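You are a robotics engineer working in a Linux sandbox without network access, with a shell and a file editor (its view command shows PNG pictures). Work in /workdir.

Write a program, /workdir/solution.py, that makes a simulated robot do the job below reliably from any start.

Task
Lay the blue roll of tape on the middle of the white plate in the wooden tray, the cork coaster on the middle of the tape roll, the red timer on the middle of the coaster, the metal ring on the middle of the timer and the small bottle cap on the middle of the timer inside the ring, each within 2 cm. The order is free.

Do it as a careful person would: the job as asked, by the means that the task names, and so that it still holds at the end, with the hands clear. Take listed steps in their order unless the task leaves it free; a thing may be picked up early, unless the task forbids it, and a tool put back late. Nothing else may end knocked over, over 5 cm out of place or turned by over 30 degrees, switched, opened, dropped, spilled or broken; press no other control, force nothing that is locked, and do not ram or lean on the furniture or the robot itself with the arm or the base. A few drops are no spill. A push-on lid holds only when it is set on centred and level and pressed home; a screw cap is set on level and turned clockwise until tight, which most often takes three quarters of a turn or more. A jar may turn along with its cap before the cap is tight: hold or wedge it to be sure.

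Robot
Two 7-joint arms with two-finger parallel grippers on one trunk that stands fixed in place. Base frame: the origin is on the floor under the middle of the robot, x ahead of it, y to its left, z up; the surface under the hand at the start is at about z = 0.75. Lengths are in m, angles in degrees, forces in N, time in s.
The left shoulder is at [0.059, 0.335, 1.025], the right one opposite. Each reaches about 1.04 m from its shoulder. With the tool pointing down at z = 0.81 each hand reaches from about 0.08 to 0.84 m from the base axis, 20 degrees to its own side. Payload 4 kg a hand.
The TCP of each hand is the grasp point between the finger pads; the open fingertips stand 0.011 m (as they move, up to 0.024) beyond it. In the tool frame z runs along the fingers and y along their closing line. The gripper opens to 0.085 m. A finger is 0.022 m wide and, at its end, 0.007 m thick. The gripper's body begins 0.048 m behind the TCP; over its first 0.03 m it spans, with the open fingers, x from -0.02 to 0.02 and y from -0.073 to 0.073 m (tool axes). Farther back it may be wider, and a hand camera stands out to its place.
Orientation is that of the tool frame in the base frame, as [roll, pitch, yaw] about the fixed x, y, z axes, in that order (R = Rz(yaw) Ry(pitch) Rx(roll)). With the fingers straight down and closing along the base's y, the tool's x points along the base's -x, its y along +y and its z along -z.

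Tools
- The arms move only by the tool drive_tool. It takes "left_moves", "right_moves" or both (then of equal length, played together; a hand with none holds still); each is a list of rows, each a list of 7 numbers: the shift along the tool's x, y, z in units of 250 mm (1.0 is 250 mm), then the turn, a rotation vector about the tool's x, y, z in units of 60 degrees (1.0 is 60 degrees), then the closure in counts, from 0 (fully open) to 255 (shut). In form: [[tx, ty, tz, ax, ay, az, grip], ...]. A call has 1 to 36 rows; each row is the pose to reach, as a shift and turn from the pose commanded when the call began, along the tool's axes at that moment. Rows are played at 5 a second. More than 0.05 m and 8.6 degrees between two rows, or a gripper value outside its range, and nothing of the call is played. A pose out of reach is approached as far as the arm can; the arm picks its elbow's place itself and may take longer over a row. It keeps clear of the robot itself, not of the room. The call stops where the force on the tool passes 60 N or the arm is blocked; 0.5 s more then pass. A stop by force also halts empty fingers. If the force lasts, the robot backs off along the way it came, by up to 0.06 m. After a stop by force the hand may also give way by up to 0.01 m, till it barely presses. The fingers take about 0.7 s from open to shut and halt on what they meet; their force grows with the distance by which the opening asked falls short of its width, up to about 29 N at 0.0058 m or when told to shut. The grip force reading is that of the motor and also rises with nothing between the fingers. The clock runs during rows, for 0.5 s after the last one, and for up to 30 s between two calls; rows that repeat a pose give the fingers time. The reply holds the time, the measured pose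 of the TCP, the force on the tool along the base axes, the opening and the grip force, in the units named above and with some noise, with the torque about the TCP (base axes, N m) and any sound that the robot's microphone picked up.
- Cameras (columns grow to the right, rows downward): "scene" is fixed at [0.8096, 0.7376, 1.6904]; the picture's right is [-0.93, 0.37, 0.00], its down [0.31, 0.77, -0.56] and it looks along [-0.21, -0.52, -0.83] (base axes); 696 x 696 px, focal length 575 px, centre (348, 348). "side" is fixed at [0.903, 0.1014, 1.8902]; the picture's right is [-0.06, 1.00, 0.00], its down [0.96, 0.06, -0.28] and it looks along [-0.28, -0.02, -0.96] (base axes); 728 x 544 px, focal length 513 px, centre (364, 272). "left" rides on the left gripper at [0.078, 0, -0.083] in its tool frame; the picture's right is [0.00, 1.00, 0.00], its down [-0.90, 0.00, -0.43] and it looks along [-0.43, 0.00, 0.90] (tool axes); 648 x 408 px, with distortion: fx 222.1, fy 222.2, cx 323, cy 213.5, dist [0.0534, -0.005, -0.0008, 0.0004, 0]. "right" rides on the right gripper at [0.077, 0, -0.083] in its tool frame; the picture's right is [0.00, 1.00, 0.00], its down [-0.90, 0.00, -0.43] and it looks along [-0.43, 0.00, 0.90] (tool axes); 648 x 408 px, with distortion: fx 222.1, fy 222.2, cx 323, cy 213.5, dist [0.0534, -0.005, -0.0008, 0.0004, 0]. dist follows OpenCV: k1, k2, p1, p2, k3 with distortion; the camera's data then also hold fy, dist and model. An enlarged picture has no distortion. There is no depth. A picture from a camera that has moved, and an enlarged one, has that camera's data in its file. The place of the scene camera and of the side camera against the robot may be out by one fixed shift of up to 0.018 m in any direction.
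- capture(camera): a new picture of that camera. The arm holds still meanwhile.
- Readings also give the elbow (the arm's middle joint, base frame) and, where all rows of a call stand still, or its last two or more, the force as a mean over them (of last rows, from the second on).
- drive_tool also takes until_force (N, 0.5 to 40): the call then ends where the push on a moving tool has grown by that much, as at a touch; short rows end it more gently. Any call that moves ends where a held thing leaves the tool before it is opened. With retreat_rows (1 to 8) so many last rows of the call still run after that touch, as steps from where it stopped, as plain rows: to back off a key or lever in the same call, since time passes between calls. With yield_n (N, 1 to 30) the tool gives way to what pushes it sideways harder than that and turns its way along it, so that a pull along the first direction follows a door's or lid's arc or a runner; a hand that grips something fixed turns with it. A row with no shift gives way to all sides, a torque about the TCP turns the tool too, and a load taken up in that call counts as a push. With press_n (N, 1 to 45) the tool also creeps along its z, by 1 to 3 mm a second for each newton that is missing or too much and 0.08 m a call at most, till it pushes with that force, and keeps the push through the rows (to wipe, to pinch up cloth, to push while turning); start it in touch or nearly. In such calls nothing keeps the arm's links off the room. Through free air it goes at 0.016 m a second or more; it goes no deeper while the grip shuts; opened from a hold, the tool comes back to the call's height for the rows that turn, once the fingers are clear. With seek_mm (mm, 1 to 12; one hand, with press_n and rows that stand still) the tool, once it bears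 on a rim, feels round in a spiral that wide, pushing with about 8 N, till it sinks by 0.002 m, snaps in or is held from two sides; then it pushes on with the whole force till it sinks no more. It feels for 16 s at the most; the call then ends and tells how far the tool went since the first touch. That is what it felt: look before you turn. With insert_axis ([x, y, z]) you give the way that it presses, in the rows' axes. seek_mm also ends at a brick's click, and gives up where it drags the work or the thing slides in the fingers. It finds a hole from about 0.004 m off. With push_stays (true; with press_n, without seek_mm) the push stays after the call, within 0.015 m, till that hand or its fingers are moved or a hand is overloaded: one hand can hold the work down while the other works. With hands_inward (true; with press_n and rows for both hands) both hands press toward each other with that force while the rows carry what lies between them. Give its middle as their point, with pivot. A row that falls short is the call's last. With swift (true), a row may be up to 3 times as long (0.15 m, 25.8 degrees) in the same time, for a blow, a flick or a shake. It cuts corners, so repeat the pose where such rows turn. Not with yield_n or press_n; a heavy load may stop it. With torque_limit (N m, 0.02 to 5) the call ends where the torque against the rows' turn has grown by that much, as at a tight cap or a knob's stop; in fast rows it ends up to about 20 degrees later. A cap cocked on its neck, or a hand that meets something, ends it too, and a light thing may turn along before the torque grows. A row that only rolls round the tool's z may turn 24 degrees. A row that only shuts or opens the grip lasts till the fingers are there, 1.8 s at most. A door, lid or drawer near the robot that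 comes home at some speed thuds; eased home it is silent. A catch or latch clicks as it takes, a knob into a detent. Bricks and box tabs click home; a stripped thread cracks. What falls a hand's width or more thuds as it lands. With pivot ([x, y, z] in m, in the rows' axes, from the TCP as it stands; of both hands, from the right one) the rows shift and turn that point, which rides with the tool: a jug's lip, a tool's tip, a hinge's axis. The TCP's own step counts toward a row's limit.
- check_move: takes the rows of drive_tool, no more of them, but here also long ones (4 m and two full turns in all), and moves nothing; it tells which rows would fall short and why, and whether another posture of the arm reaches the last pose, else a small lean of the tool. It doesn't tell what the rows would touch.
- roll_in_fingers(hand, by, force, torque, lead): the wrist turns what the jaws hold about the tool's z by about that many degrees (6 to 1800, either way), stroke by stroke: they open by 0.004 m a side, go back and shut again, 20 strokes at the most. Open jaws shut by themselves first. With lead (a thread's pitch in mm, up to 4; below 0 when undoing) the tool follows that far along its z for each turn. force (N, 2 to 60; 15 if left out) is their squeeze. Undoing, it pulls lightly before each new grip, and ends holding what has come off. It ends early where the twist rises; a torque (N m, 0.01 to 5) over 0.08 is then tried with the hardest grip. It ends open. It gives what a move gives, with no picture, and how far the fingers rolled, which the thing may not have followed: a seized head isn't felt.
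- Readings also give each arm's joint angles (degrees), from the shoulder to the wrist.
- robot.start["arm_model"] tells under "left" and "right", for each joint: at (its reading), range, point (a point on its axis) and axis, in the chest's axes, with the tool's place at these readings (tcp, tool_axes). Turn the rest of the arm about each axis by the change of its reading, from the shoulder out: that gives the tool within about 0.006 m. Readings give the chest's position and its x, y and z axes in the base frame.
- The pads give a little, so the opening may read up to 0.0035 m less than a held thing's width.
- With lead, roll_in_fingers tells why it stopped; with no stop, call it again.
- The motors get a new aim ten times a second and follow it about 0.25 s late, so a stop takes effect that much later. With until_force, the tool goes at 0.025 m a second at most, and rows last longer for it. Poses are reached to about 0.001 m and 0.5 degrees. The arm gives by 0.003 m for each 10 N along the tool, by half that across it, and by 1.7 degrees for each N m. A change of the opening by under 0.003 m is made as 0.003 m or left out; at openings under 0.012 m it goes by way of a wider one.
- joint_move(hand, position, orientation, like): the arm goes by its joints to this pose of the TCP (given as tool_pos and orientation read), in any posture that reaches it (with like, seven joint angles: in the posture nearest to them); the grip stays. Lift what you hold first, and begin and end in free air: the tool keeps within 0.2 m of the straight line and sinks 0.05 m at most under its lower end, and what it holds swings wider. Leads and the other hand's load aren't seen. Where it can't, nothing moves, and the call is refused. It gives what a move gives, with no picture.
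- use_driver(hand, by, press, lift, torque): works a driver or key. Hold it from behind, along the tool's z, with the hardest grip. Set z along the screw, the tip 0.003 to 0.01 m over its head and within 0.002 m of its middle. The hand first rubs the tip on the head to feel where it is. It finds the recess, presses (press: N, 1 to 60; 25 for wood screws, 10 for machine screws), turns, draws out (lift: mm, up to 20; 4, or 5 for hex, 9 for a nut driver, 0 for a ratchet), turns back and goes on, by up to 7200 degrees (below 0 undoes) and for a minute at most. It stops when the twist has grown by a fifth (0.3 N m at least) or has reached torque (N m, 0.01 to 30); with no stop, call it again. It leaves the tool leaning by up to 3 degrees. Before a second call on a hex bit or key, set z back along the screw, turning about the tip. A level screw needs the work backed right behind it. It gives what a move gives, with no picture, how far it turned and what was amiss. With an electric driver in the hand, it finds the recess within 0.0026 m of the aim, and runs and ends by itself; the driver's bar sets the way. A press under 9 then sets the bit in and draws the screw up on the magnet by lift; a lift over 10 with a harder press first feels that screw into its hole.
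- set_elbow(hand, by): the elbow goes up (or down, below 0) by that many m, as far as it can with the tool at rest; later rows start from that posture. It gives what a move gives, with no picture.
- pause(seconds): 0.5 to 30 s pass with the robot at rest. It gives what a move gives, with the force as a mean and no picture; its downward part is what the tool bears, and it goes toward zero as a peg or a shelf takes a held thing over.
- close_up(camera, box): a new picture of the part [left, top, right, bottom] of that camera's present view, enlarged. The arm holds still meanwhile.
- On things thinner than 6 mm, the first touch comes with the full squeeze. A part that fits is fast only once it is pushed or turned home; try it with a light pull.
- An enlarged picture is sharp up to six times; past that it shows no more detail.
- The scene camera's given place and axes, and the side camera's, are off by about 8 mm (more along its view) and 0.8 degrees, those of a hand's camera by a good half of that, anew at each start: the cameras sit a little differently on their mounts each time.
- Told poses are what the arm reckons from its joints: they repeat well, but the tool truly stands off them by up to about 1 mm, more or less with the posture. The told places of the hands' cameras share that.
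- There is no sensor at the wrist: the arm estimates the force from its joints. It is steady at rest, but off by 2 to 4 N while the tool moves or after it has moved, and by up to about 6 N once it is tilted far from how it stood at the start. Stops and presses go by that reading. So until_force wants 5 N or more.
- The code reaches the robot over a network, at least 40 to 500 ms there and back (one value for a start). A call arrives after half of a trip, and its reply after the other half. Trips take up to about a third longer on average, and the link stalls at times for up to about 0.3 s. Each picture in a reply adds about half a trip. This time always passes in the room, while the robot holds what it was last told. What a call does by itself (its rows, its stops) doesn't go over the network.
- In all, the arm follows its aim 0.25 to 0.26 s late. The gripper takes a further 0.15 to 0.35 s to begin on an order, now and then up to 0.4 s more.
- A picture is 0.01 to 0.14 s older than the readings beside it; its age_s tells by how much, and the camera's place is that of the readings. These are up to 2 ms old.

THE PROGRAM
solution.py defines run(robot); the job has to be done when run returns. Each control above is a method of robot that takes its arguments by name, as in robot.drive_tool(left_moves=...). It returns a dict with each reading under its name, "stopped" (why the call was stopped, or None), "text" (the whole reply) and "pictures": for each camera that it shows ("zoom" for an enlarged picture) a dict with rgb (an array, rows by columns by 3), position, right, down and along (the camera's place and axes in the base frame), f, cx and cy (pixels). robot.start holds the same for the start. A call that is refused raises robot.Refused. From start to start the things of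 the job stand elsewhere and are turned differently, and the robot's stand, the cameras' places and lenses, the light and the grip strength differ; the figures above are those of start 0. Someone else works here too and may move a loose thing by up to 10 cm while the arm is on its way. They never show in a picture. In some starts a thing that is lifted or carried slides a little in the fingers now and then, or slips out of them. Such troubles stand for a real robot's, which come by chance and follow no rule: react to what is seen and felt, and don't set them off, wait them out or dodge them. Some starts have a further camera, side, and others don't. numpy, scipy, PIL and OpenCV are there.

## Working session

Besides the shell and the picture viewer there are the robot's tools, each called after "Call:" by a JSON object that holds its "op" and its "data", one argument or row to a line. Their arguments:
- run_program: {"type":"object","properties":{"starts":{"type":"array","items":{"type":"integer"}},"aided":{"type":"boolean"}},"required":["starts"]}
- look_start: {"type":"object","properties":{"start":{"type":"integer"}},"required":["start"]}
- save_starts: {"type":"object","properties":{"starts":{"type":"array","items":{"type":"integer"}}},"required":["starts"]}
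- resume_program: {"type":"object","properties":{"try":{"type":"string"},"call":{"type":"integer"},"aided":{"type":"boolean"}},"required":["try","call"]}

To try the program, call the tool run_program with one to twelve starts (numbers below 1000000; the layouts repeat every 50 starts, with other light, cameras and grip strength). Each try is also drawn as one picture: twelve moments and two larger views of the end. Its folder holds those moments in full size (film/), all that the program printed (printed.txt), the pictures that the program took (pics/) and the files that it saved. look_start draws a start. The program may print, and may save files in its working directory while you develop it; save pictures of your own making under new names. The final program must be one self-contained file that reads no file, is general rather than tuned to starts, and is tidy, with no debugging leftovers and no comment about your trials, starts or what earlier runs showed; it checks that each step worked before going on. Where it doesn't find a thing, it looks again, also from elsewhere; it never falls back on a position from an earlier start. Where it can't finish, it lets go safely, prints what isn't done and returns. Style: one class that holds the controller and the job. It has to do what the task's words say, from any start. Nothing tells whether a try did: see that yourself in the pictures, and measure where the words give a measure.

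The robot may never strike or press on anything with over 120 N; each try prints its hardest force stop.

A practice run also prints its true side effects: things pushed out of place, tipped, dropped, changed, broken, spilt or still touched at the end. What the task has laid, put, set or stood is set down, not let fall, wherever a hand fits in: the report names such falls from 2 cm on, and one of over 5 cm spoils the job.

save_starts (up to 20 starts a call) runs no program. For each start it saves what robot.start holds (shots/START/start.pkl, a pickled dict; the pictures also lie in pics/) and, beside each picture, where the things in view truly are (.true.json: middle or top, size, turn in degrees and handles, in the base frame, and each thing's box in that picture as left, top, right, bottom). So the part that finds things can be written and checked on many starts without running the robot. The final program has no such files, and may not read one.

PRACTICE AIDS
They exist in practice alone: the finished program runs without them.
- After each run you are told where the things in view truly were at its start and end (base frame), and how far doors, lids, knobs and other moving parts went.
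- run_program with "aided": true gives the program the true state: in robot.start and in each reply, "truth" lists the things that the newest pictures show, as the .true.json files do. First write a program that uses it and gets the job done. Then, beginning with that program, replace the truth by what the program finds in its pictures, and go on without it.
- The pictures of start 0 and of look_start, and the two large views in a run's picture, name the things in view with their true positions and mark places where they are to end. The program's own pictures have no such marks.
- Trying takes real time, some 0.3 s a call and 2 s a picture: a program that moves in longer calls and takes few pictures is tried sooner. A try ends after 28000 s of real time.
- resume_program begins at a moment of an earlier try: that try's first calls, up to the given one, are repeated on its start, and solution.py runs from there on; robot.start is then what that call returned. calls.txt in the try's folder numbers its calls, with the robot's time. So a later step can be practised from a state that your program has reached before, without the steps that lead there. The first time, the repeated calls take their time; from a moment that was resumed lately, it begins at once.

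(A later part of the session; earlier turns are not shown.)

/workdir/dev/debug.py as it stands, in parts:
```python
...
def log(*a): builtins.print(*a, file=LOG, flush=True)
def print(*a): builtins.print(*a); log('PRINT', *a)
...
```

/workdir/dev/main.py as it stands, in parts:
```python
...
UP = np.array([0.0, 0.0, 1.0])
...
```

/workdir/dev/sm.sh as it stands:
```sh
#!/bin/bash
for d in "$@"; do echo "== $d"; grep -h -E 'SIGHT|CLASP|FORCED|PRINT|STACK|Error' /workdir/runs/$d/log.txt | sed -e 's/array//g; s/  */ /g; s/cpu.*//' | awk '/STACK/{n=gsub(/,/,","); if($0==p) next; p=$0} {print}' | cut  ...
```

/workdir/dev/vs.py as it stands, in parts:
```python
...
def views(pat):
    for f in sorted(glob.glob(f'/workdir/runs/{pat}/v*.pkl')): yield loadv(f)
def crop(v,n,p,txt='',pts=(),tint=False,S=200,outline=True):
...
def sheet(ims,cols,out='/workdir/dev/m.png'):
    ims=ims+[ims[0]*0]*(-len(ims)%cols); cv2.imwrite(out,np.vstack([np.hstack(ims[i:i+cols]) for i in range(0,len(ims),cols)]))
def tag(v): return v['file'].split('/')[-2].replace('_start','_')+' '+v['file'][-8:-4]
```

Call:
{"op": "run_program", "data": {
  "starts": [22,23,25,26],
  "aided": true
}}

```text
start 22: the program ran to its end; ended at 1957 s after 878 calls; force stops 0; side effects: napkin ring was dropped, not set down; picture: runs/015_start22/film.png
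truly, at the start (base frame, m): masking tape middle [0.407, 0.296, 0.762], turned 31.0 degrees; side plate top [0.68, -0.112, 0.765], turned -90.0 degrees; coaster middle [0.342, -0.213, 0.753], turned 100.0 degrees; kitchen timer middle [0.363, -0.387, 0.767], turned 68.0 degrees; coaster top [0.342, -0.213, 0.756], turned 100.0 degrees; napkin ring middle [0.42, 0.065, 0.764], turned -123.0 degrees; dial middle [0.363, -0.387, 0.798], turned to 0.0 degrees (shut 0.0, open 355.0); lid middle [0.72, 0.238, 0.756], turned -90.0 degrees; marker pen middle [0.767, -0.453, 0.759], turned -110.0 degrees; side plate middle [0.68, -0.112, 0.769], turned -90.0 degrees; wooden tray middle [0.68, -0.112, 0.781], turned -90.0 degrees; marker cap middle [0.816, -0.469, 0.758], turned -110.0 degrees
truly, at the end (base frame, m): masking tape middle [0.686, -0.107, 0.778], turned -37.0 degrees; coaster middle [0.686, -0.108, 0.793], turned 161.0 degrees; kitchen timer middle [0.687, -0.107, 0.813], turned 81.0 degrees; napkin ring middle [0.619, -0.132, 0.79], turned 116.0 degrees; dial middle [0.687, -0.107, 0.844], turned to 0.9 degrees (shut 0.0, open 355.0); lid middle [0.688, -0.106, 0.865], turned 73.0 degrees
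truly, parts that move: dial turns from 0 (shut) to 355 (open) degrees: 0 at the start, 0 to 1.3 on the way, 0.9 at the end; box end flap turns from 0 (shut) to 90 (open) degrees: 0 at the start, 0 to 0 on the way, 0 at the end; tuck tab turns from 0 (shut) to 80 (open) degrees: 3.1 at the start, 3.1 to 3.1 on the way, 3.1 at the end; rear dust flap turns from 0 (shut) to 120 (open) degrees: 1.5 at the start, 1.5 to 1.5 on the way, 1.5 at the end
Setback: the tape is not in the fingers
Setback: the timer is not in the fingers
Setback: the cap is not in the fingers
Setback: the ring is not in the fingers
Setback: the ring is not in the fingers
Setback: the ring is not in the fingers
Setback: the ring is not in the fingers
Setback: the ring is not in the fingers
Setback: the arm cannot follow the way planned for the ring
While letting go: a pose was out of reach
Setback: a pose was out of reach
While letting go: a pose was out of reach
Not done: ring

start 23: the program ran to its end; ended at 807 s after 455 calls; force stops 0; side effects: water bottle/cap was dropped, not set down; coaster was dropped, not set down; coaster was let fall 10 cm into its place; picture: runs/015_start23/film.png
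truly, at the start (base frame, m): masking tape middle [0.516, 0.543, 0.762], turned 103.0 degrees; side plate top [0.68, 0.116, 0.765], turned -90.0 degrees; coaster middle [0.373, -0.04, 0.753], turned 172.0 degrees; kitchen timer middle [0.478, -0.346, 0.767], turned 140.0 degrees; coaster top [0.373, -0.04, 0.756], turned 172.0 degrees; napkin ring middle [0.441, 0.22, 0.764], turned 118.0 degrees; dial middle [0.478, -0.346, 0.798], turned to 0.0 degrees (shut 0.0, open 355.0); lid middle [0.72, 0.466, 0.756], turned -90.0 degrees; side plate middle [0.68, 0.116, 0.769], turned -90.0 degrees; wooden tray middle [0.68, 0.116, 0.781], turned -90.0 degrees
truly, at the end (base frame, m): masking tape middle [0.686, 0.114, 0.778], turned 39.0 degrees; side plate top [0.677, 0.107, 0.765], turned -98.0 degrees; coaster middle [0.686, 0.113, 0.793], turned 161.0 degrees; kitchen timer middle [0.684, 0.114, 0.813], turned -158.0 degrees; coaster top [0.686, 0.113, 0.796], turned 161.0 degrees; napkin ring middle [0.491, 0.198, 0.764], turned 118.0 degrees; dial middle [0.684, 0.114, 0.844], turned to 0.2 degrees (shut 0.0, open 355.0); lid middle [0.684, 0.176, 0.784], turned -142.0 degrees
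truly, parts that move: dial turns from 0 (shut) to 355 (open) degrees: 0 at the start, 0 to 0.4 on the way, 0.2 at the end; box end flap turns from 0 (shut) to 90 (open) degrees: 0 at the start, 0 to 0 on the way, 0 at the end; rear dust flap turns from 0 (shut) to 120 (open) degrees: 1.5 at the start, 1.5 to 1.5 on the way, 1.5 at the end
Setback: the tape is not in the fingers
Setback: the tape is not in the fingers
Setback: the timer is not in the fingers
Setback: the coaster is not between the hands
Setback: the cap is not in the fingers
Setback: the ring is not in the fingers
Setback: there is no way to grip the cap
Setback: there is no way to grip the cap
Setback: there is no way to grip the cap
Not done: tape, cap, ring

start 25: the program ran to its end; ended at 686 s after 370 calls; force stops 0; side effects: water bottle/cap was dropped, not set down; picture: runs/015_start25/film.png
truly, at the start (base frame, m): masking tape middle [0.677, 0.572, 0.762], turned -87.0 degrees; side plate top [0.78, 0.084, 0.765], turned -90.0 degrees; coaster middle [0.491, -0.133, 0.753], turned 34.0 degrees; kitchen timer middle [0.761, -0.476, 0.767], turned 0.0 degrees; coaster top [0.491, -0.133, 0.756], turned 34.0 degrees; napkin ring middle [0.476, 0.561, 0.764], turned -89.0 degrees; dial middle [0.761, -0.476, 0.798], turned to 0.0 degrees (shut 0.0, open 355.0); lid middle [0.82, 0.434, 0.756], turned -90.0 degrees; side plate middle [0.78, 0.084, 0.769], turned -90.0 degrees; wooden tray middle [0.78, 0.084, 0.781], turned -90.0 degrees
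truly, at the end (base frame, m): masking tape middle [0.782, 0.087, 0.778], turned -131.0 degrees; side plate top [0.78, 0.084, 0.765], turned -90.0 degrees; coaster middle [0.784, 0.086, 0.793], turned 29.0 degrees; kitchen timer middle [0.783, 0.085, 0.813], turned 74.0 degrees; coaster top [0.784, 0.086, 0.796], turned 29.0 degrees; napkin ring middle [0.476, 0.561, 0.764], turned -89.0 degrees; dial middle [0.783, 0.085, 0.844], turned to 0.2 degrees (shut 0.0, open 355.0); lid middle [0.788, 0.159, 0.777], turned -112.0 degrees
truly, parts that move: dial turns from 0 (shut) to 355 (open) degrees: 0 at the start, 0 to 0.4 on the way, 0.2 at the end; box end flap turns from 0 (shut) to 90 (open) degrees: 0 at the start, 0 to 0 on the way, 0 at the end
Setback: the tape is not in the fingers
Setback: the timer is not in the fingers
Setback: the timer is not in the fingers
Setback: the cap is not in the fingers
Setback: there is no way to grip the cap
Setback: there is no way to grip the cap
Setback: there is no way to grip the cap
Setback: there is no way to grip the cap
Setback: there is no way to grip the cap
Not done: cap, ring

start 26: the program ran to its end; ended at 2093 s after 999 calls; force stops 0; side effects: kitchen timer was let fall 2 cm into its place; picture: runs/015_start26/film.png
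truly, at the start (base frame, m): masking tape middle [0.553, 0.349, 0.762], turned 53.0 degrees; side plate top [0.68, -0.088, 0.765], turned -90.0 degrees; coaster middle [0.436, -0.034, 0.753], turned -153.0 degrees; kitchen timer middle [0.351, -0.423, 0.767], turned -16.0 degrees; coaster top [0.436, -0.034, 0.756], turned -153.0 degrees; napkin ring middle [0.352, 0.121, 0.764], turned -72.0 degrees; dial middle [0.351, -0.423, 0.798], turned to 0.0 degrees (shut 0.0, open 355.0); lid middle [0.72, 0.262, 0.756], turned -90.0 degrees; side plate middle [0.68, -0.088, 0.769], turned -90.0 degrees; wooden tray middle [0.68, -0.088, 0.781], turned -90.0 degrees
truly, at the end (base frame, m): masking tape middle [0.678, -0.082, 0.778], turned 23.0 degrees; side plate top [0.677, -0.083, 0.765], turned -90.0 degrees; coaster middle [0.678, -0.083, 0.793], turned -156.0 degrees; kitchen timer middle [0.654, -0.104, 0.813], turned -5.0 degrees; coaster top [0.678, -0.083, 0.796], turned -156.0 degrees; napkin ring middle [0.352, 0.121, 0.764], turned -72.0 degrees; dial middle [0.654, -0.104, 0.844], turned to 0.1 degrees (shut 0.0, open 355.0); lid middle [0.72, 0.262, 0.756], turned -90.0 degrees; marker pen middle [0.767, -0.503, 0.759], turned -110.0 degrees
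truly, parts that move: dial turns from 0 (shut) to 355 (open) degrees: 0 at the start, 0 to 0.1 on the way, 0.1 at the end; box end flap turns from 0 (shut) to 90 (open) degrees: 0 at the start, 0 to 0 on the way, 0 at the end; tuck tab turns from 0 (shut) to 80 (open) degrees: 3.1 at the start, 3.1 to 3.1 on the way, 3.1 at the end
Setback: the tape is not in the fingers
Setback: the timer is not in the fingers
Setback: the timer was not found in a place where it can be gripped
Setback: the timer was not found in a place where it can be gripped
Setback: the timer was not found in a place where it can be gripped
Setback: the timer was not found in a place where it can be gripped
Setback: the timer was not found in a place where it can be gripped
Setback: the timer was not found in a place where it can be gripped
Setback: the timer was not found in a place where it can be gripped
Not done: timer, cap, ring
```

```bash
cd /workdir/dev; ./sm.sh 015_start22 015_start23 | cut -c1-150
```

```text
== 015_start22
STACK ['plate'] [] 
FORCED tape in [ 0.6547 -0.0724 0.834 ]
PRINT Setback: the tape is not in the fingers
STACK ['plate', 'tape'] [23.1] 
STACK ['plate', 'tape'] [1.5] 
STACK ['plate', 'tape', 'coaster'] [0.8, 3.3] 
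FORCED timer in [ 0.6121 -0.1685 0.834 ]
PRINT Setback: the timer is not in the fingers
STACK ['plate', 'tape', 'coaster'] [0.8, 5.9] 
SIGHT timer [ 0.6122 -0.1685 0.8915] -> (([ 0.6282, -0.1538, 0.8064]), ([0., 0., 1.])) true [ 0.619 -0.163 0.792] 23 err [9.2 9.2 0.4]
STACK ['plate', 'tape', 'coaster', 'timer'] [0.8, 6.3, 11.8] 
STACK ['plate', 'tape', 'coaster', 'timer'] [0.8, 7.4, 2.0] 
FORCED cap in [ 0.6838 -0.0687 0.8805]
PRINT Setback: the cap is not in the fingers
STACK ['plate', 'tape', 'coaster', 'timer'] [0.8, 7.4, 1.8] 
SIGHT cap [ 0.6781 -0.0648 0.9381] -> (([0.6763, 0.0465, 0.7655]), ([0., 0., 1.])) true [0.676 0.045 0.765] 180 err [0.3 1.5 0.5]
STACK ['plate', 'tape', 'coaster', 'timer', 'cap'] [0.8, 7.4, 2.6, 0.6] 
FORCED ring in [ 0.6251 -0.074 0.8935]
PRINT Setback: the ring is not in the fingers
STACK ['plate', 'tape', 'coaster', 'timer', 'cap'] [0.8, 7.4, 2.6, 0.7] 
SIGHT ring [ 0.6206 -0.0701 0.952 ] -> None true [ 0.619 -0.132 0.79 ] 74 err None
SIGHT ring [ 0.682 -0.103 0.75 ] -> None true [ 0.619 -0.132 0.79 ] 74 err None
SIGHT ring [ 0.987 -0.107 0.75 ] -> None true [ 0.619 -0.132 0.79 ] 74 err None
SIGHT ring [ 0.75 -0.17 0.75] -> None true [ 0.619 -0.132 0.79 ] 74 err None
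SIGHT ring [ 0.42 -0.17 0.75] -> None true [ 0.619 -0.132 0.79 ] 74 err None
SIGHT ring [0.75 0.17 0.75] -> None true [ 0.619 -0.132 0.79 ] 74 err None
SIGHT ring [0.42 0.17 0.75] -> None true [ 0.619 -0.132 0.79 ] 74 err None
SIGHT ring [ 0.75 -0.5 0.75] -> None true [ 0.619 -0.132 0.79 ] 74 err None
SIGHT ring [ 0.42 -0.5 0.75] -> None true [ 0.619 -0.132 0.79 ] 74 err None
SIGHT ring [0.75 0.5 0.75] -> (([0.9173, 0.5323, 0.7692]), ([0.9908, 0.0036, 0.1352])) true [ 0.619 -0.132 0.79 ] 74 err [298.3 664.3 -20.8]
CLASP ring ['left'] 0.046 0.068 head 0 lean 50 roll 0 [0.9073 0.5323 0.7777] land (-30, ([0.0066, 0. , 0.0317]))
PRINT Setback: the ring is not in the fingers
SIGHT ring [0.9076 0.5324 0.7796] -> (([0.925 , 0.6418, 0.7622]), ([ 0.9886, -0.0832, 0.1252])) true [ 0.619 -0.132 0.79 ] 74 err [306. 773.8 -27.8]
CLASP ring ['left'] 0.046 0.068 head -4 lean 50 roll -5 [0.908 0.6419 0.7764] land (-25, ([0.0094, 0. , 0.0417]))
PRINT Setback: the ring is not in the fingers
STACK ['plate', 'tape', 'coaster', 'timer', 'cap'] [0.8, 7.4, 2.6, 0.8] 
SIGHT ring [0.909 0.6428 0.7874] -> (([0.9259, 0.634 , 0.7649]), ([0.9865, 0.0725, 0.1466])) true [ 0.619 -0.132 0.79 ] 74 err [306.9 766. -25.1]
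CLASP ring ['left'] 0.046 0.068 head 4 lean 50 roll 4 [0.912 0.634 0.7765] land (-30, ([0.0091, 0. , 0.0363]))
PRINT Setback: the ring is not in the fingers
STACK ['plate', 'tape', 'coaster', 'timer', 'cap'] [0.8, 7.4, 2.6, 0.5] 
SIGHT ring [0.9122 0.6339 0.7779] -> (([0.935 , 0.5508, 0.7574]), ([0.9723, 0.1284, 0.1952])) true [ 0.619 -0.132 0.79 ] 74 err [316. 682.8 -32.6]
CLASP none ring [0.935 0.5508 0.7574] [0.9723 0.1284 0.1952]
SIGHT ring [ 0.683 -0.102 0.75 ] -> None true [ 0.619 -0.132 0.79 ] 74 err None
SIGHT ring [ 0.961 -0.151 0.75 ] -> None true [ 0.619 -0.132 0.79 ] 74 err None
SIGHT ring [0.75 0.5 0.75] -> None true [ 0.619 -0.132 0.79 ] 74 err None
SIGHT ring [0.75 0.17 0.75] -> None true [ 0.619 -0.132 0.79 ] 74 err None
SIGHT ring [0.42 0.5 0.75] -> None true [ 0.619 -0.132 0.79 ] 74 err None
SIGHT ring [0.42 0.17 0.75] -> None true [ 0.619 -0.132 0.79 ] 74 err None
SIGHT ring [ 0.75 -0.17 0.75] -> (([ 0.7512, -0.1553, 0.7787]), ([ 0.8289, -0.5089, 0.2323])) true [ 0.619 -0.132 0.79 ] 74 err [132.2 -23.3 -11.3]
CLASP none ring [ 0.7512 -0.1553 0.7787] [ 0.8289 -0.5089 0.2323]
SIGHT ring [ 0.42 -0.17 0.75] -> None true [ 0.619 -0.132 0.79 ] 74 err None
SIGHT ring [ 0.75 -0.5 0.75] -> None true [ 0.619 -0.132 0.79 ] 74 err None
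SIGHT ring [ 0.42 -0.5 0.75] -> (([ 0.2126, -0.3751, 0.7595]), ([-0.9239, -0.0038, 0.3827])) true [ 0.619 -0.132 0.79 ] 74 err [-406.4 -243.1 -30.5]
CLASP ring ['right'] 0.046 0.068 head 0 lean -30 roll -0 [ 0.2217 -0.3752 0.7752] land (55, ([-0.0149, 0. , 0.0334]))
PRINT Setback: the ring is not in the fingers
STACK ['plate', 'tape', 'coaster', 'timer', 'cap'] [0.8, 7.4, 2.6, 0.6] 
SIGHT ring [ 0.2216 -0.3751 0.7754] -> None true [ 0.619 -0.132 0.79 ] 74 err None
SIGHT ring [ 0.683 -0.102 0.75 ] -> None true [ 0.619 -0.132 0.79 ] 74 err None
SIGHT ring [ 0.987 -0.107 0.75 ] -> None true [ 0.619 -0.132 0.79 ] 74 err None
SIGHT ring [ 0.42 -0.5 0.75] -> (([ 0.2142, -0.3694, 0.7616]), ([-0.9195, 0.0069, 0.3929])) true [ 0.619 -0.132 0.79 ] 74 err [-404.8 -237.4 -28.4]
CLASP ring ['left'] 0.046 0.068 head -174 lean 0 roll -14 [ 0.2138 -0.365 0.7792] land (50, ([-0.0139, -0. , 0.0315]))
PRINT Setback: the arm cannot follow the way planned for the ring
PRINT While letting go: a pose was out of reach
PRINT Setback: a pose was out of reach
PRINT While letting go: a pose was out of reach
PRINT Not done: ring
== 015_start23
STACK ['plate'] [] 
FORCED tape in [0.6536 0.1845 0.834 ]
PRINT Setback: the tape is not in the fingers
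SIGHT tape [0.6614 0.2313 0.8932] -> (([0.6583, 0.2234, 0.7904]), ([0., 0., 1.])) true [0.657 0.222 0.787] 17 err [1.3 1.4 3.4]
PRINT Setback: the tape is not in the fingers
SIGHT tape [0.6642 0.2715 0.8076] -> (([0.6596, 0.2288, 0.7892]), ([0., 0., 1.])) true [0.659 0.227 0.786] 16 err [0.6 1.8 3.2]
STACK ['plate', 'tape'] [5.4] 
STACK ['plate', 'tape', 'coaster'] [6.3, 1.2] 
FORCED timer in [0.6501 0.048 0.834 ]
PRINT Setback: the timer is not in the fingers
STACK ['plate', 'tape', 'coaster'] [6.3, 29.7] 
PRINT Setback: the coaster is not between the hands
STACK ['plate', 'tape', 'coaster'] [4.3, 17.5] 
STACK ['plate', 'tape', 'coaster'] [6.0, 10.8] 
STACK ['plate', 'tape', 'coaster'] [9.4, 0.9] 
SIGHT timer [0.6474 0.0467 0.8947] -> (([0.621 , 0.0498, 0.8045]), ([-0.5335, -0.7158, 0.4506])) true [0.63 0.063 0.799] 67 err [-1.5 -3.2 -0.8]
CLASP timer ['right'] 0.062 0.08399999999999999 head 56 lean 40 roll 6 [0.6168 0.0449 0.8121] land (-20, ([0.0034, 0. , 0.0423]))
STACK ['plate', 'tape', 'coaster', 'timer'] [9.4, 0.9, 2.7] 
FORCED cap in [0.6859 0.1766 0.8805]
PRINT Setback: the cap is not in the fingers
SIGHT cap [0.6788 0.1786 0.938 ] -> (([0.684 , 0.1735, 0.7774]), ([0., 0., 1.])) true [0.684 0.176 0.784] 72 err [ 0. -2.5 -6.6]
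SIGHT cap [0.684 0.1735 0.7774] -> (([0.6841, 0.1738, 0.7776]), ([0., 0., 1.])) true [0.684 0.176 0.784] 72 err [ 0.1 -2.2 -6.4]
CLASP none cap [0.6841 0.1738 0.7776] [0. 0. 1.]
SIGHT ring [0.4421 0.2207 0.764 ] -> (([0.4418, 0.2211, 0.764 ]), ([0., 0., 1.])) true [0.441 0.22 0.764] 0 err [0.8 1.1 0. ]
CLASP ring ['left'] 0.046 0.068 head -15 lean 10 roll 0 [0.4396 0.2217 0.7769] land (10, ([-0.0023, -0. , 0.0269]))
PRINT Setback: the ring is not in the fingers
STACK ['plate', 'tape', 'coaster', 'timer'] [9.4, 0.9, 2.6] 
SIGHT cap [0.684 0.1735 0.7774] -> (([0.6843, 0.1734, 0.7774]), ([0., 0., 1.])) true [0.684 0.176 0.784] 72 err [ 0.3 -2.6 -6.6]
CLASP none cap [0.6843 0.1734 0.7774] [0. 0. 1.]
PRINT Setback: there is no way to grip the cap
STACK ['plate', 'tape', 'coaster', 'timer'] [9.4, 0.9, 2.7] 
SIGHT cap [0.684 0.1735 0.7774] -> (([0.6841, 0.1738, 0.7774]), ([0., 0., 1.])) true [0.684 0.176 0.784] 72 err [ 0.1 -2.2 -6.6]
CLASP none cap [0.6841 0.1738 0.7774] [0. 0. 1.]
PRINT Setback: there is no way to grip the cap
SIGHT cap [0.684 0.1735 0.7774] -> (([0.6841, 0.1737, 0.7776]), ([0., 0., 1.])) true [0.684 0.176 0.784] 72 err [ 0.1 -2.3 -6.4]
CLASP none cap [0.6841 0.1737 0.7776] [0. 0. 1.]
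PRINT Setback: there is no way to grip the cap
PRINT Not done: tape, cap, ring
```

```bash
cd /workdir/runs; cat > ../dev/slips.py <<'E'
import re,glob,numpy as np
n=0
for d in sorted(glob.glob('/workdir/runs/*')):
    try: L=open(d+'/log.txt').read().splitlines()
    except: continue
    n+=1
    for i,l in enumerate(L):
        if 'left the tool' in l and 'PRINT' not in l:
            j=max(k for k in range(i) if L[k].startswith(('PICK','CLASP')))
            pk=L[j]; P=[np.array(list(map(float,x.replace(',',' ').split()))) for x in re.findall(r'\[([-\d., e]*)\]',pk)]
            p=np.array(eval(re.findall(r' [lr] (\[[^\]]*\])',l)[0]))
            mv=[x for x in L[j:i+1] if '#' in x and ('carry' in x or 'set_jaws' in x or 'shift' in x or 'relocate' in x)]
            t=[int(x.split()[1]) for x in mv]
            print(d[14:],pk.split()[1],'move',len(mv)-1,'dt',t[-1]-t[0],'row',re.findall(r'row (\d+)',l),'from pick %.3f to goal %.3f z %.3f'%(np.linalg.norm((p-P[0])[:2]),np.linalg.norm((p-P[1])[:2]),p[2]))
print(n)
E
python3 ../dev/slips.py; grep -n -A14 'PICK coaster' 015_start23/log.txt | sed -n '16,60p' | cut -c1-230 | grep -v ' v[0-9]* .* ok' | head -24
```

```text
--
212:PICK coaster {'left': 1, 'right': -1} 20 0 8 [0.6981 0.1365 0.79  ] [0.6821 0.1114 0.79  ]
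213-  #189 362 rise/shift l [0.6318, 0.1308, 0.95] J[6, 36, -23, 78, 18, 53, -12] F[-1.8, -0.4, -1.1] w0.0852 r [0.3986, -0.5196, 1.0435] J[-52, 14, -28, 93, 6, 75, 23] F[0.3, -0.3, 0.7] w0.0852  
214-  #190 367 hover/travel l [0.7026, 0.2466, 0.9508] J[0, 38, -15, 75, 17, 49, -19] F[-2.0, -1.6, -1.3] w0.0852 r [0.7016, 0.0262, 0.9493] J[26, 54, -24, 45, 33, 70, -46] F[0.1, 0.1, -0.3] w0.0852  
215-  #191 369 hover/travel l [0.7021, 0.2456, 0.905] J[1, 40, -14, 79, 18, 42, -21] F[-2.0, -1.3, -0.8] w0.0852 r [0.7014, 0.0267, 0.9039] J[26, 56, -22, 50, 34, 63, -48] F[0.4, -0.5, -0.3] w0.0852  
218-  #195 370 pick/pick l [0.703, 0.2469, 0.904] J[1, 41, -13, 79, 18, 43, -21] F[-0.8, -0.3, -1.0] w0.0852 r [0.7021, 0.0261, 0.9046] J[25, 56, -22, 50, 34, 63, -48] F[0.6, -0.9, 0.1] w0.0852  
219-  #196 375 pick/pick l [0.7026, 0.2455, 0.8049] J[3, 48, -10, 84, 22, 30, -26] F[-0.6, -0.1, 0.2] w0.0852 r [0.7018, 0.0266, 0.8046] J[26, 62, -20, 56, 38, 52, -54] F[1.1, 0.3, -0.1] w0.0852  
222-  #199 378 pick/pick l [0.7037, 0.232, 0.8045] J[5, 49, -10, 84, 22, 30, -27] F[-1.2, 0.0, -0.3] w0.0852 r [0.7025, 0.0399, 0.8043] J[27, 63, -20, 54, 37, 53, -54] F[0.5, -1.6, -0.8] w0.0856  
223-  #200 380 bring/carry l [0.7037, 0.2315, 0.8492] J[3, 45, -12, 82, 21, 35, -25] F[-1.3, 2.3, -1.7] w0.0852 r [0.7026, 0.0396, 0.8491] J[27, 60, -21, 51, 36, 58, -52] F[1.1, -2.7, -0.7] w0.0856  
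224-  #201 382 bring/carry l [0.603, 0.1972, 0.8478] J[17, 36, -2, 101, 22, 27, -44] F[-1.1, 2.4, -1.6] w0.0852 r [0.6303, 0.0075, 0.8487] J[22, 49, -23, 77, 39, 44, -53] F[1.4, -3.5, -0.5] w0.0856  
225-   HELD coaster [-2.1 -0.6  1.3] tilt 0
--
245:PICK coaster {'left': 1, 'right': -1} 15 -1 -2 [0.6764 0.1307 0.79  ] [0.684  0.1149 0.79  ]
246-  #214 403 rise/shift l [0.6323, 0.1321, 0.9501] J[9, 36, -17, 78, 13, 53, -9] F[-0.6, -1.1, -2.7] w0.0852 r [0.4009, -0.5204, 1.0504] J[-56, 15, -34, 91, 8, 76, 21] F[-0.6, 1.2, 0.3] w0.0852  
247-  #215 409 hover/travel l [0.6822, 0.2403, 0.9495] J[4, 38, -11, 73, 11, 55, -16] F[-1.9, -0.8, -1.2] w0.0852 r [0.6808, 0.0204, 0.9487] J[24, 55, -26, 43, 32, 75, -45] F[0.5, -0.4, 0.4] w0.0852  
248-  #216 410 hover/travel l [0.6826, 0.2403, 0.9042] J[4, 40, -10, 77, 12, 48, -17] F[-0.2, -0.5, 0.2] w0.0852 r [0.6807, 0.0205, 0.9029] J[23, 56, -27, 48, 34, 69, -48] F[0.2, -0.6, 0.8] w0.0852  
251-  #220 412 pick/pick l [0.6826, 0.2402, 0.9034] J[4, 41, -10, 77, 12, 48, -17] F[-0.6, -0.5, -0.9] w0.0852 r [0.6806, 0.0207, 0.9032] J[23, 56, -27, 48, 34, 69, -48] F[0.2, -0.6, 0.9] w0.0852  
252-  #221 416 pick/pick l [0.6826, 0.2399, 0.8215] J[4, 47, -9, 82, 14, 38, -20] F[-1.0, 0.1, -1.8] w0.0852 r [0.6836, 0.0219, 0.827] J[23, 60, -24, 55, 35, 58, -51] F[0.0, -0.1, -0.7] w0.0852 stopped in row 11 (right hand): the 
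253-  #222 417 pick/shift l [0.6828, 0.2401, 0.8238] J[4, 47, -9, 82, 14, 38, -19] F[-1.1, -0.7, -1.1] w0.0852 r [0.6843, 0.0225, 0.8307] J[23, 60, -25, 55, 35, 58, -51] F[0.8, -1.0, -0.5] w0.0852  
257:PICK coaster {'left': 1, 'right': -1} 25 29 8 [0.6797 0.1299 0.79  ] [0.684  0.1149 0.79  ]
258-  #225 420 rise/shift l [0.6828, 0.2389, 0.9504] J[3, 38, -11, 73, 12, 55, -16] F[-0.9, -0.4, -1.2] w0.0852 r [0.6837, 0.0226, 0.9567] J[25, 54, -26, 43, 31, 74, -44] F[0.1, -0.1, 0.1] w0.0852  
259-  #226 422 hover/travel l [0.6277, 0.2268, 0.9502] J[25, 30, 8, 90, 21, 45, -61] F[-0.5, -0.6, -1.5] w0.0852 r [0.7356, 0.0354, 0.9503] J[16, 56, -36, 48, 35, 59, -15] F[0.7, -0.3, 0.0] w0.0852  
260-  #227 423 hover/travel l [0.628, 0.2266, 0.9045] J[26, 34, 9, 94, 22, 38, -64] F[0.3, -1.4, -1.4] w0.0852 r [0.7356, 0.0356, 0.905] J[16, 57, -34, 53, 36, 52, -17] F[-0.3, -0.6, 0.0] w0.0852  
263-  #231 425 pick/pick l [0.6273, 0.2274, 0.9049] J[26, 34, 9, 94, 22, 38, -64] F[0.4, -2.2, -1.6] w0.0852 r [0.7357, 0.0357, 0.9053] J[16, 57, -34, 53, 36, 52, -17] F[-0.3, -0.6, 0.0] w0.0852  Traceback (most recent call last):
  File "/workdir/runs/../dev/slips.py", line 9, in <module>
    j=max(k for k in range(i) if L[k].startswith(('PICK','CLASP')))
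ValueError: max() iterable argument is empty
```

```bash
cd /workdir/runs; sed -i "s/            j=max(k for k in range(i) if L\[k\].startswith(('PICK','CLASP')))/            j=max([k for k in range(i) if L[k].startswith(('PICK','CLASP'))] or [0])\n            if not j or L[j][0]=='C': continue/" ../dev/slips.py; python3 ../dev/slips.py; sed -n 224,244p 015_start23/log.txt | sed -e 's/J\[[^]]*\]//g' | cut -c1-200
```

```text
010_start13 tape move 2 dt 18 row ['6'] from pick 0.048 to goal 0.530 z 0.855
010_start13 ring move 2 dt 4 row ['10'] from pick 0.129 to goal 0.268 z 0.887
010_start24 tape move 3 dt 23 row ['12'] from pick 0.176 to goal 0.287 z 0.865
010_start37 tape move 3 dt 25 row ['21'] from pick 0.302 to goal 0.271 z 0.864
011_start10 ring move 2 dt 4 row ['7'] from pick 0.100 to goal 0.265 z 0.880
  #201 382 bring/carry l [0.603, 0.1972, 0.8478]  F[-1.1, 2.4, -1.6] w0.0852 r [0.6303, 0.0075, 0.8487]  F[1.4, -3.5, -0.5] w0.0856  
   HELD coaster [-2.1 -0.6  1.3] tilt 0
     v56 transfer/see_top/locate tape ok sc 0.78 sh 0.77 gr -1.0 err 0.1 2.5 -0.5 tilt 0
   HELD coaster [-1.9  0.4  1.3] tilt 0
     v57 transfer/see_top/locate tape ok sc 0.59 sh 0.57 gr -0.7 err -0.0 -0.7 -0.5 tilt 0
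  #204 384 bring/carry l [0.6031, 0.1972, 0.8705]  F[-2.0, 1.7, -1.8] w0.0852 r [0.6295, 0.0077, 0.87]  F[0.1, -2.0, 0.3] w0.0856  
  #205 385 bring/carry l [0.6745, 0.2106, 0.8484]  F[-0.6, 1.0, -0.1] w0.0852 r [0.7012, 0.0207, 0.8479]  F[1.0, -2.0, -0.1] w0.0856  
  #206 387 set_down/carry l [0.6742, 0.2098, 0.8245]  F[-1.4, 0.0, -0.1] w0.0852 r [0.7012, 0.0209, 0.8253]  F[-0.2, -1.4, 1.1] w0.0856  
   HELD coaster [-2.1 -0.5  1.6] tilt 26
     v58 drift/drift/locate coaster NO sc 0.63 sh 0.22 gr -0.1 err -5.5 9.3 -1.6 tilt 26
   HELD coaster [-2.1 -0.5  1.6] tilt 26
     v59 drift/drift/locate coaster NO sc 0.68 sh 0.29 gr -1.0 err -3.3 -9.0 -1.6 tilt 26
PRINT Setback: the coaster is not between the hands
  #209 390 rise/shift l [0.6743, 0.2099, 0.9499]  F[-1.9, 0.1, -3.4] w0.0852 r [0.7007, 0.0209, 0.9503]  F[0.3, -3.4, -0.3] w0.0856  
  #210 396 let_go/rest l [0.3989, 0.5199, 1.0295]  F[0.2, -0.6, -0.9] w0.0852 r [0.4004, -0.5202, 1.0298]  F[0.8, -0.3, 0.5] w0.0852  ['heard: thud']
  #211 400 look_at/travel l [0.6324, 0.1318, 0.9491]  F[-1.0, -0.4, -1.2] w0.0852  
  #212 402 look_at/travel l [0.6324, 0.1321, 0.9291]  F[-0.7, -0.5, -0.1] w0.0852  
     v60 inspect/inspect/look_at plate ok sc 0.85 sh 0.87 gr -0.3 err 0.9 1.8 0.0 tilt None
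     v60 inspect/inspect/look_at coaster ok sc 0.99 sh 0.93 gr -0.4 err 0.4 1.7 0.0 tilt 0
     v60 inspect/inspect/look_at coaster ok sc 0.99 sh 0.93 gr -0.4 err 0.4 1.7 0.0 tilt 0
STACK ['plate', 'tape', 'coaster'] [4.3, 17.5] cpu 28Traceback (most recent call last):
  File "/workdir/runs/../dev/slips.py", line 12, in <module>
    p=np.array(eval(re.findall(r' [lr] (\[[^\]]*\])',l)[0]))
                    ~~~~~~~~~~~~~~~~~~~~~~~~~~~~~~~~~~~^^^
IndexError: list index out of range
```

```bash
cd /workdir/runs; sed -i "s/if 'left the tool' in l and 'PRINT' not in l:/if 'left the tool' in l and 'PRINT' not in l and '#' in l:/" ../dev/slips.py; python3 ../dev/slips.py 2>&1 | tail -22; grep -l 'left the tool' */calls.txt */printed.txt 2>/dev/null | tr '\n' ' '; ../dev/sm.sh 015_start25 015_start26 | cut -c1-150 | awk '!s[$0]++' | head -40
```

```text
010_start13 tape move 2 dt 18 row ['6'] from pick 0.048 to goal 0.530 z 0.855
010_start13 ring move 2 dt 4 row ['10'] from pick 0.129 to goal 0.268 z 0.887
010_start24 tape move 3 dt 23 row ['12'] from pick 0.176 to goal 0.287 z 0.865
010_start37 tape move 3 dt 25 row ['21'] from pick 0.302 to goal 0.271 z 0.864
011_start10 ring move 2 dt 4 row ['7'] from pick 0.100 to goal 0.265 z 0.880
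011_start10 timer move 1 dt 2 row ['8'] from pick 0.001 to goal 0.399 z 0.864
011_start10 tape move 2 dt 5 row ['9'] from pick 0.164 to goal 0.392 z 0.863
012_start12 tape move 3 dt 21 row ['8'] from pick 0.102 to goal 0.445 z 0.864
012_start12 timer move 3 dt 18 row ['9'] from pick 0.131 to goal 0.215 z 0.864
012_start12 timer move 2 dt 4 row ['8'] from pick 0.111 to goal 0.202 z 0.863
013_start12 timer move 2 dt 15 row ['7'] from pick 0.003 to goal 0.349 z 0.861
014_start16 cap move 2 dt 4 row ['6'] from pick 0.057 to goal 0.298 z 0.869
014_start16 cap move 3 dt 16 row ['6'] from pick 0.061 to goal 0.258 z 0.873
014_start37 timer move 3 dt 23 row ['17'] from pick 0.253 to goal 0.335 z 0.865
015_start23 tape move 1 dt 12 row ['2'] from pick 0.047 to goal 0.155 z 0.812
44
== 015_start25
STACK ['plate'] [] 
FORCED tape in [0.7558 0.1944 0.834 ]
PRINT Setback: the tape is not in the fingers
SIGHT tape [0.7502 0.2414 0.8945] -> (([0.7616, 0.2166, 0.7842]), ([0.0223, 0.1933, 0.9809])) true [0.761 0.216 0.784] 13 err [0.6 0.6 0.2]
CLASP tape ['left'] 0.018 0.039999999999999994 head -61 lean 20 roll 7 [0.7198 0.1992 0.8046] land (10, ([-0.0028, -0.047 , 0.0292]))
STACK ['plate', 'tape'] [0.7] 
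STACK ['plate', 'tape', 'coaster'] [0.9, 0.6] 
PRINT Setback: the timer is not in the fingers
STACK ['plate', 'tape', 'coaster'] [0.9, 0.8] 
SIGHT timer [ 0.7537 -0.4735 0.7814] -> (([ 0.6882, -0.445 , 0.7812]), ([0., 0., 1.])) true [ 0.69 -0.447 0.767] 0 err [-1.8 2. 0.2]
FORCED timer in [0.7716 0.0354 0.834 ]
STACK ['plate', 'tape', 'coaster'] [0.9, 4.8] 
SIGHT timer [0.7663 0.0335 0.8952] -> (([0.7477, 0.0102, 0.8056]), ([-0.3985, -0.8264, 0.3977])) true [0.754 0.024 0.799] 67 err [-0.8 -2.2 1.1]
CLASP timer ['right'] 0.062 0.08399999999999999 head 63 lean 50 roll -4 [0.7445 0.0032 0.8121] land (-15, ([ 0.0026, -0. , 0.0418]))
STACK ['plate', 'tape', 'coaster', 'timer'] [0.9, 4.6, 0.5] 
FORCED cap in [0.7902 0.1731 0.8805]
PRINT Setback: the cap is not in the fingers
STACK ['plate', 'tape', 'coaster', 'timer'] [0.9, 4.6, 0.4] 
SIGHT cap [0.7837 0.1743 0.9379] -> (([0.788 , 0.1596, 0.7798]), ([0., 0., 1.])) true [0.788 0.159 0.777] 21 err [-0. 0.6 2.8]
SIGHT cap [0.788 0.1596 0.7798] -> (([0.788 , 0.1597, 0.7796]), ([0., 0., 1.])) true [0.788 0.159 0.777] 21 err [0. 0.7 2.6]
CLASP none cap [0.788 0.1597 0.7796] [0. 0. 1.]
PRINT Setback: there is no way to grip the cap
STACK ['plate', 'tape', 'coaster', 'timer'] [0.9, 4.6, 0.3] 
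SIGHT cap [0.788 0.1596 0.7798] -> (([0.7881, 0.1599, 0.7797]), ([0., 0., 1.])) true [0.788 0.159 0.777] 21 err [0.1 0.9 2.7]
CLASP none cap [0.7881 0.1599 0.7797] [0. 0. 1.]
STACK ['plate', 'tape', 'coaster', 'timer'] [0.9, 4.6, 0.6] 
SIGHT cap [0.788 0.1596 0.7798] -> (([0.7883, 0.1598, 0.78 ]), ([0., 0., 1.])) true [0.788 0.159 0.777] 21 err [0.3 0.8 3. ]
CLASP none cap [0.7883 0.1598 0.78 ] [0. 0. 1.]
STACK ['plate', 'tape', 'coaster', 'timer'] [0.9, 4.6, 1.1] 
SIGHT cap [0.788 0.1596 0.7798] -> (([0.7881, 0.1598, 0.7797]), ([0., 0., 1.])) true [0.788 0.159 0.777] 21 err [0.1 0.8 2.7]
CLASP none cap [0.7881 0.1598 0.7797] [0. 0. 1.]
SIGHT cap [0.788 0.1596 0.7798] -> (([0.7879, 0.1597, 0.7797]), ([0., 0., 1.])) true [0.788 0.159 0.777] 21 err [-0.1 0.7 2.7]
CLASP none cap [0.7879 0.1597 0.7797] [0. 0. 1.]
PRINT Not done: cap, ring
== 015_start26
FORCED tape in [ 0.6638 -0.0316 0.834 ]
SIGHT tape [0.6831 0.0115 0.8943] -> (([ 0.6786, -0.0239, 0.7881]), ([0., 0., 1.])) true [ 0.678 -0.026 0.788] 11 err [0.6 2.1 0.1]
STACK ['plate', 'tape'] [10.5] 
STACK ['plate', 'tape'] [1.4] 
```

```bash
cd /workdir/dev; cat > g.py <<'E'
from vs import *
ims=[]
for run,n,f in (('015_start22','ring',lambda t:t[0]>.6),('015_start23','cap',lambda t:t[1]<.2),('015_start25','cap',lambda t:t[1]<.2),('015_start26','timer',lambda t:t[2]>.79)):
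  k=0
  for v in views(run):
    t=v['T'][n]
    if v['pose'] is not None and 'sight' in v['who'] and t is not None and f(t) and k<6:
        k+=1; ims+=[crop(v,'timer',t-.03*UP*(n!='timer'),tag(v),outline=False,S=190)]
sheet(ims,6)
E
python3 g.py
```

```text
(no output)
```

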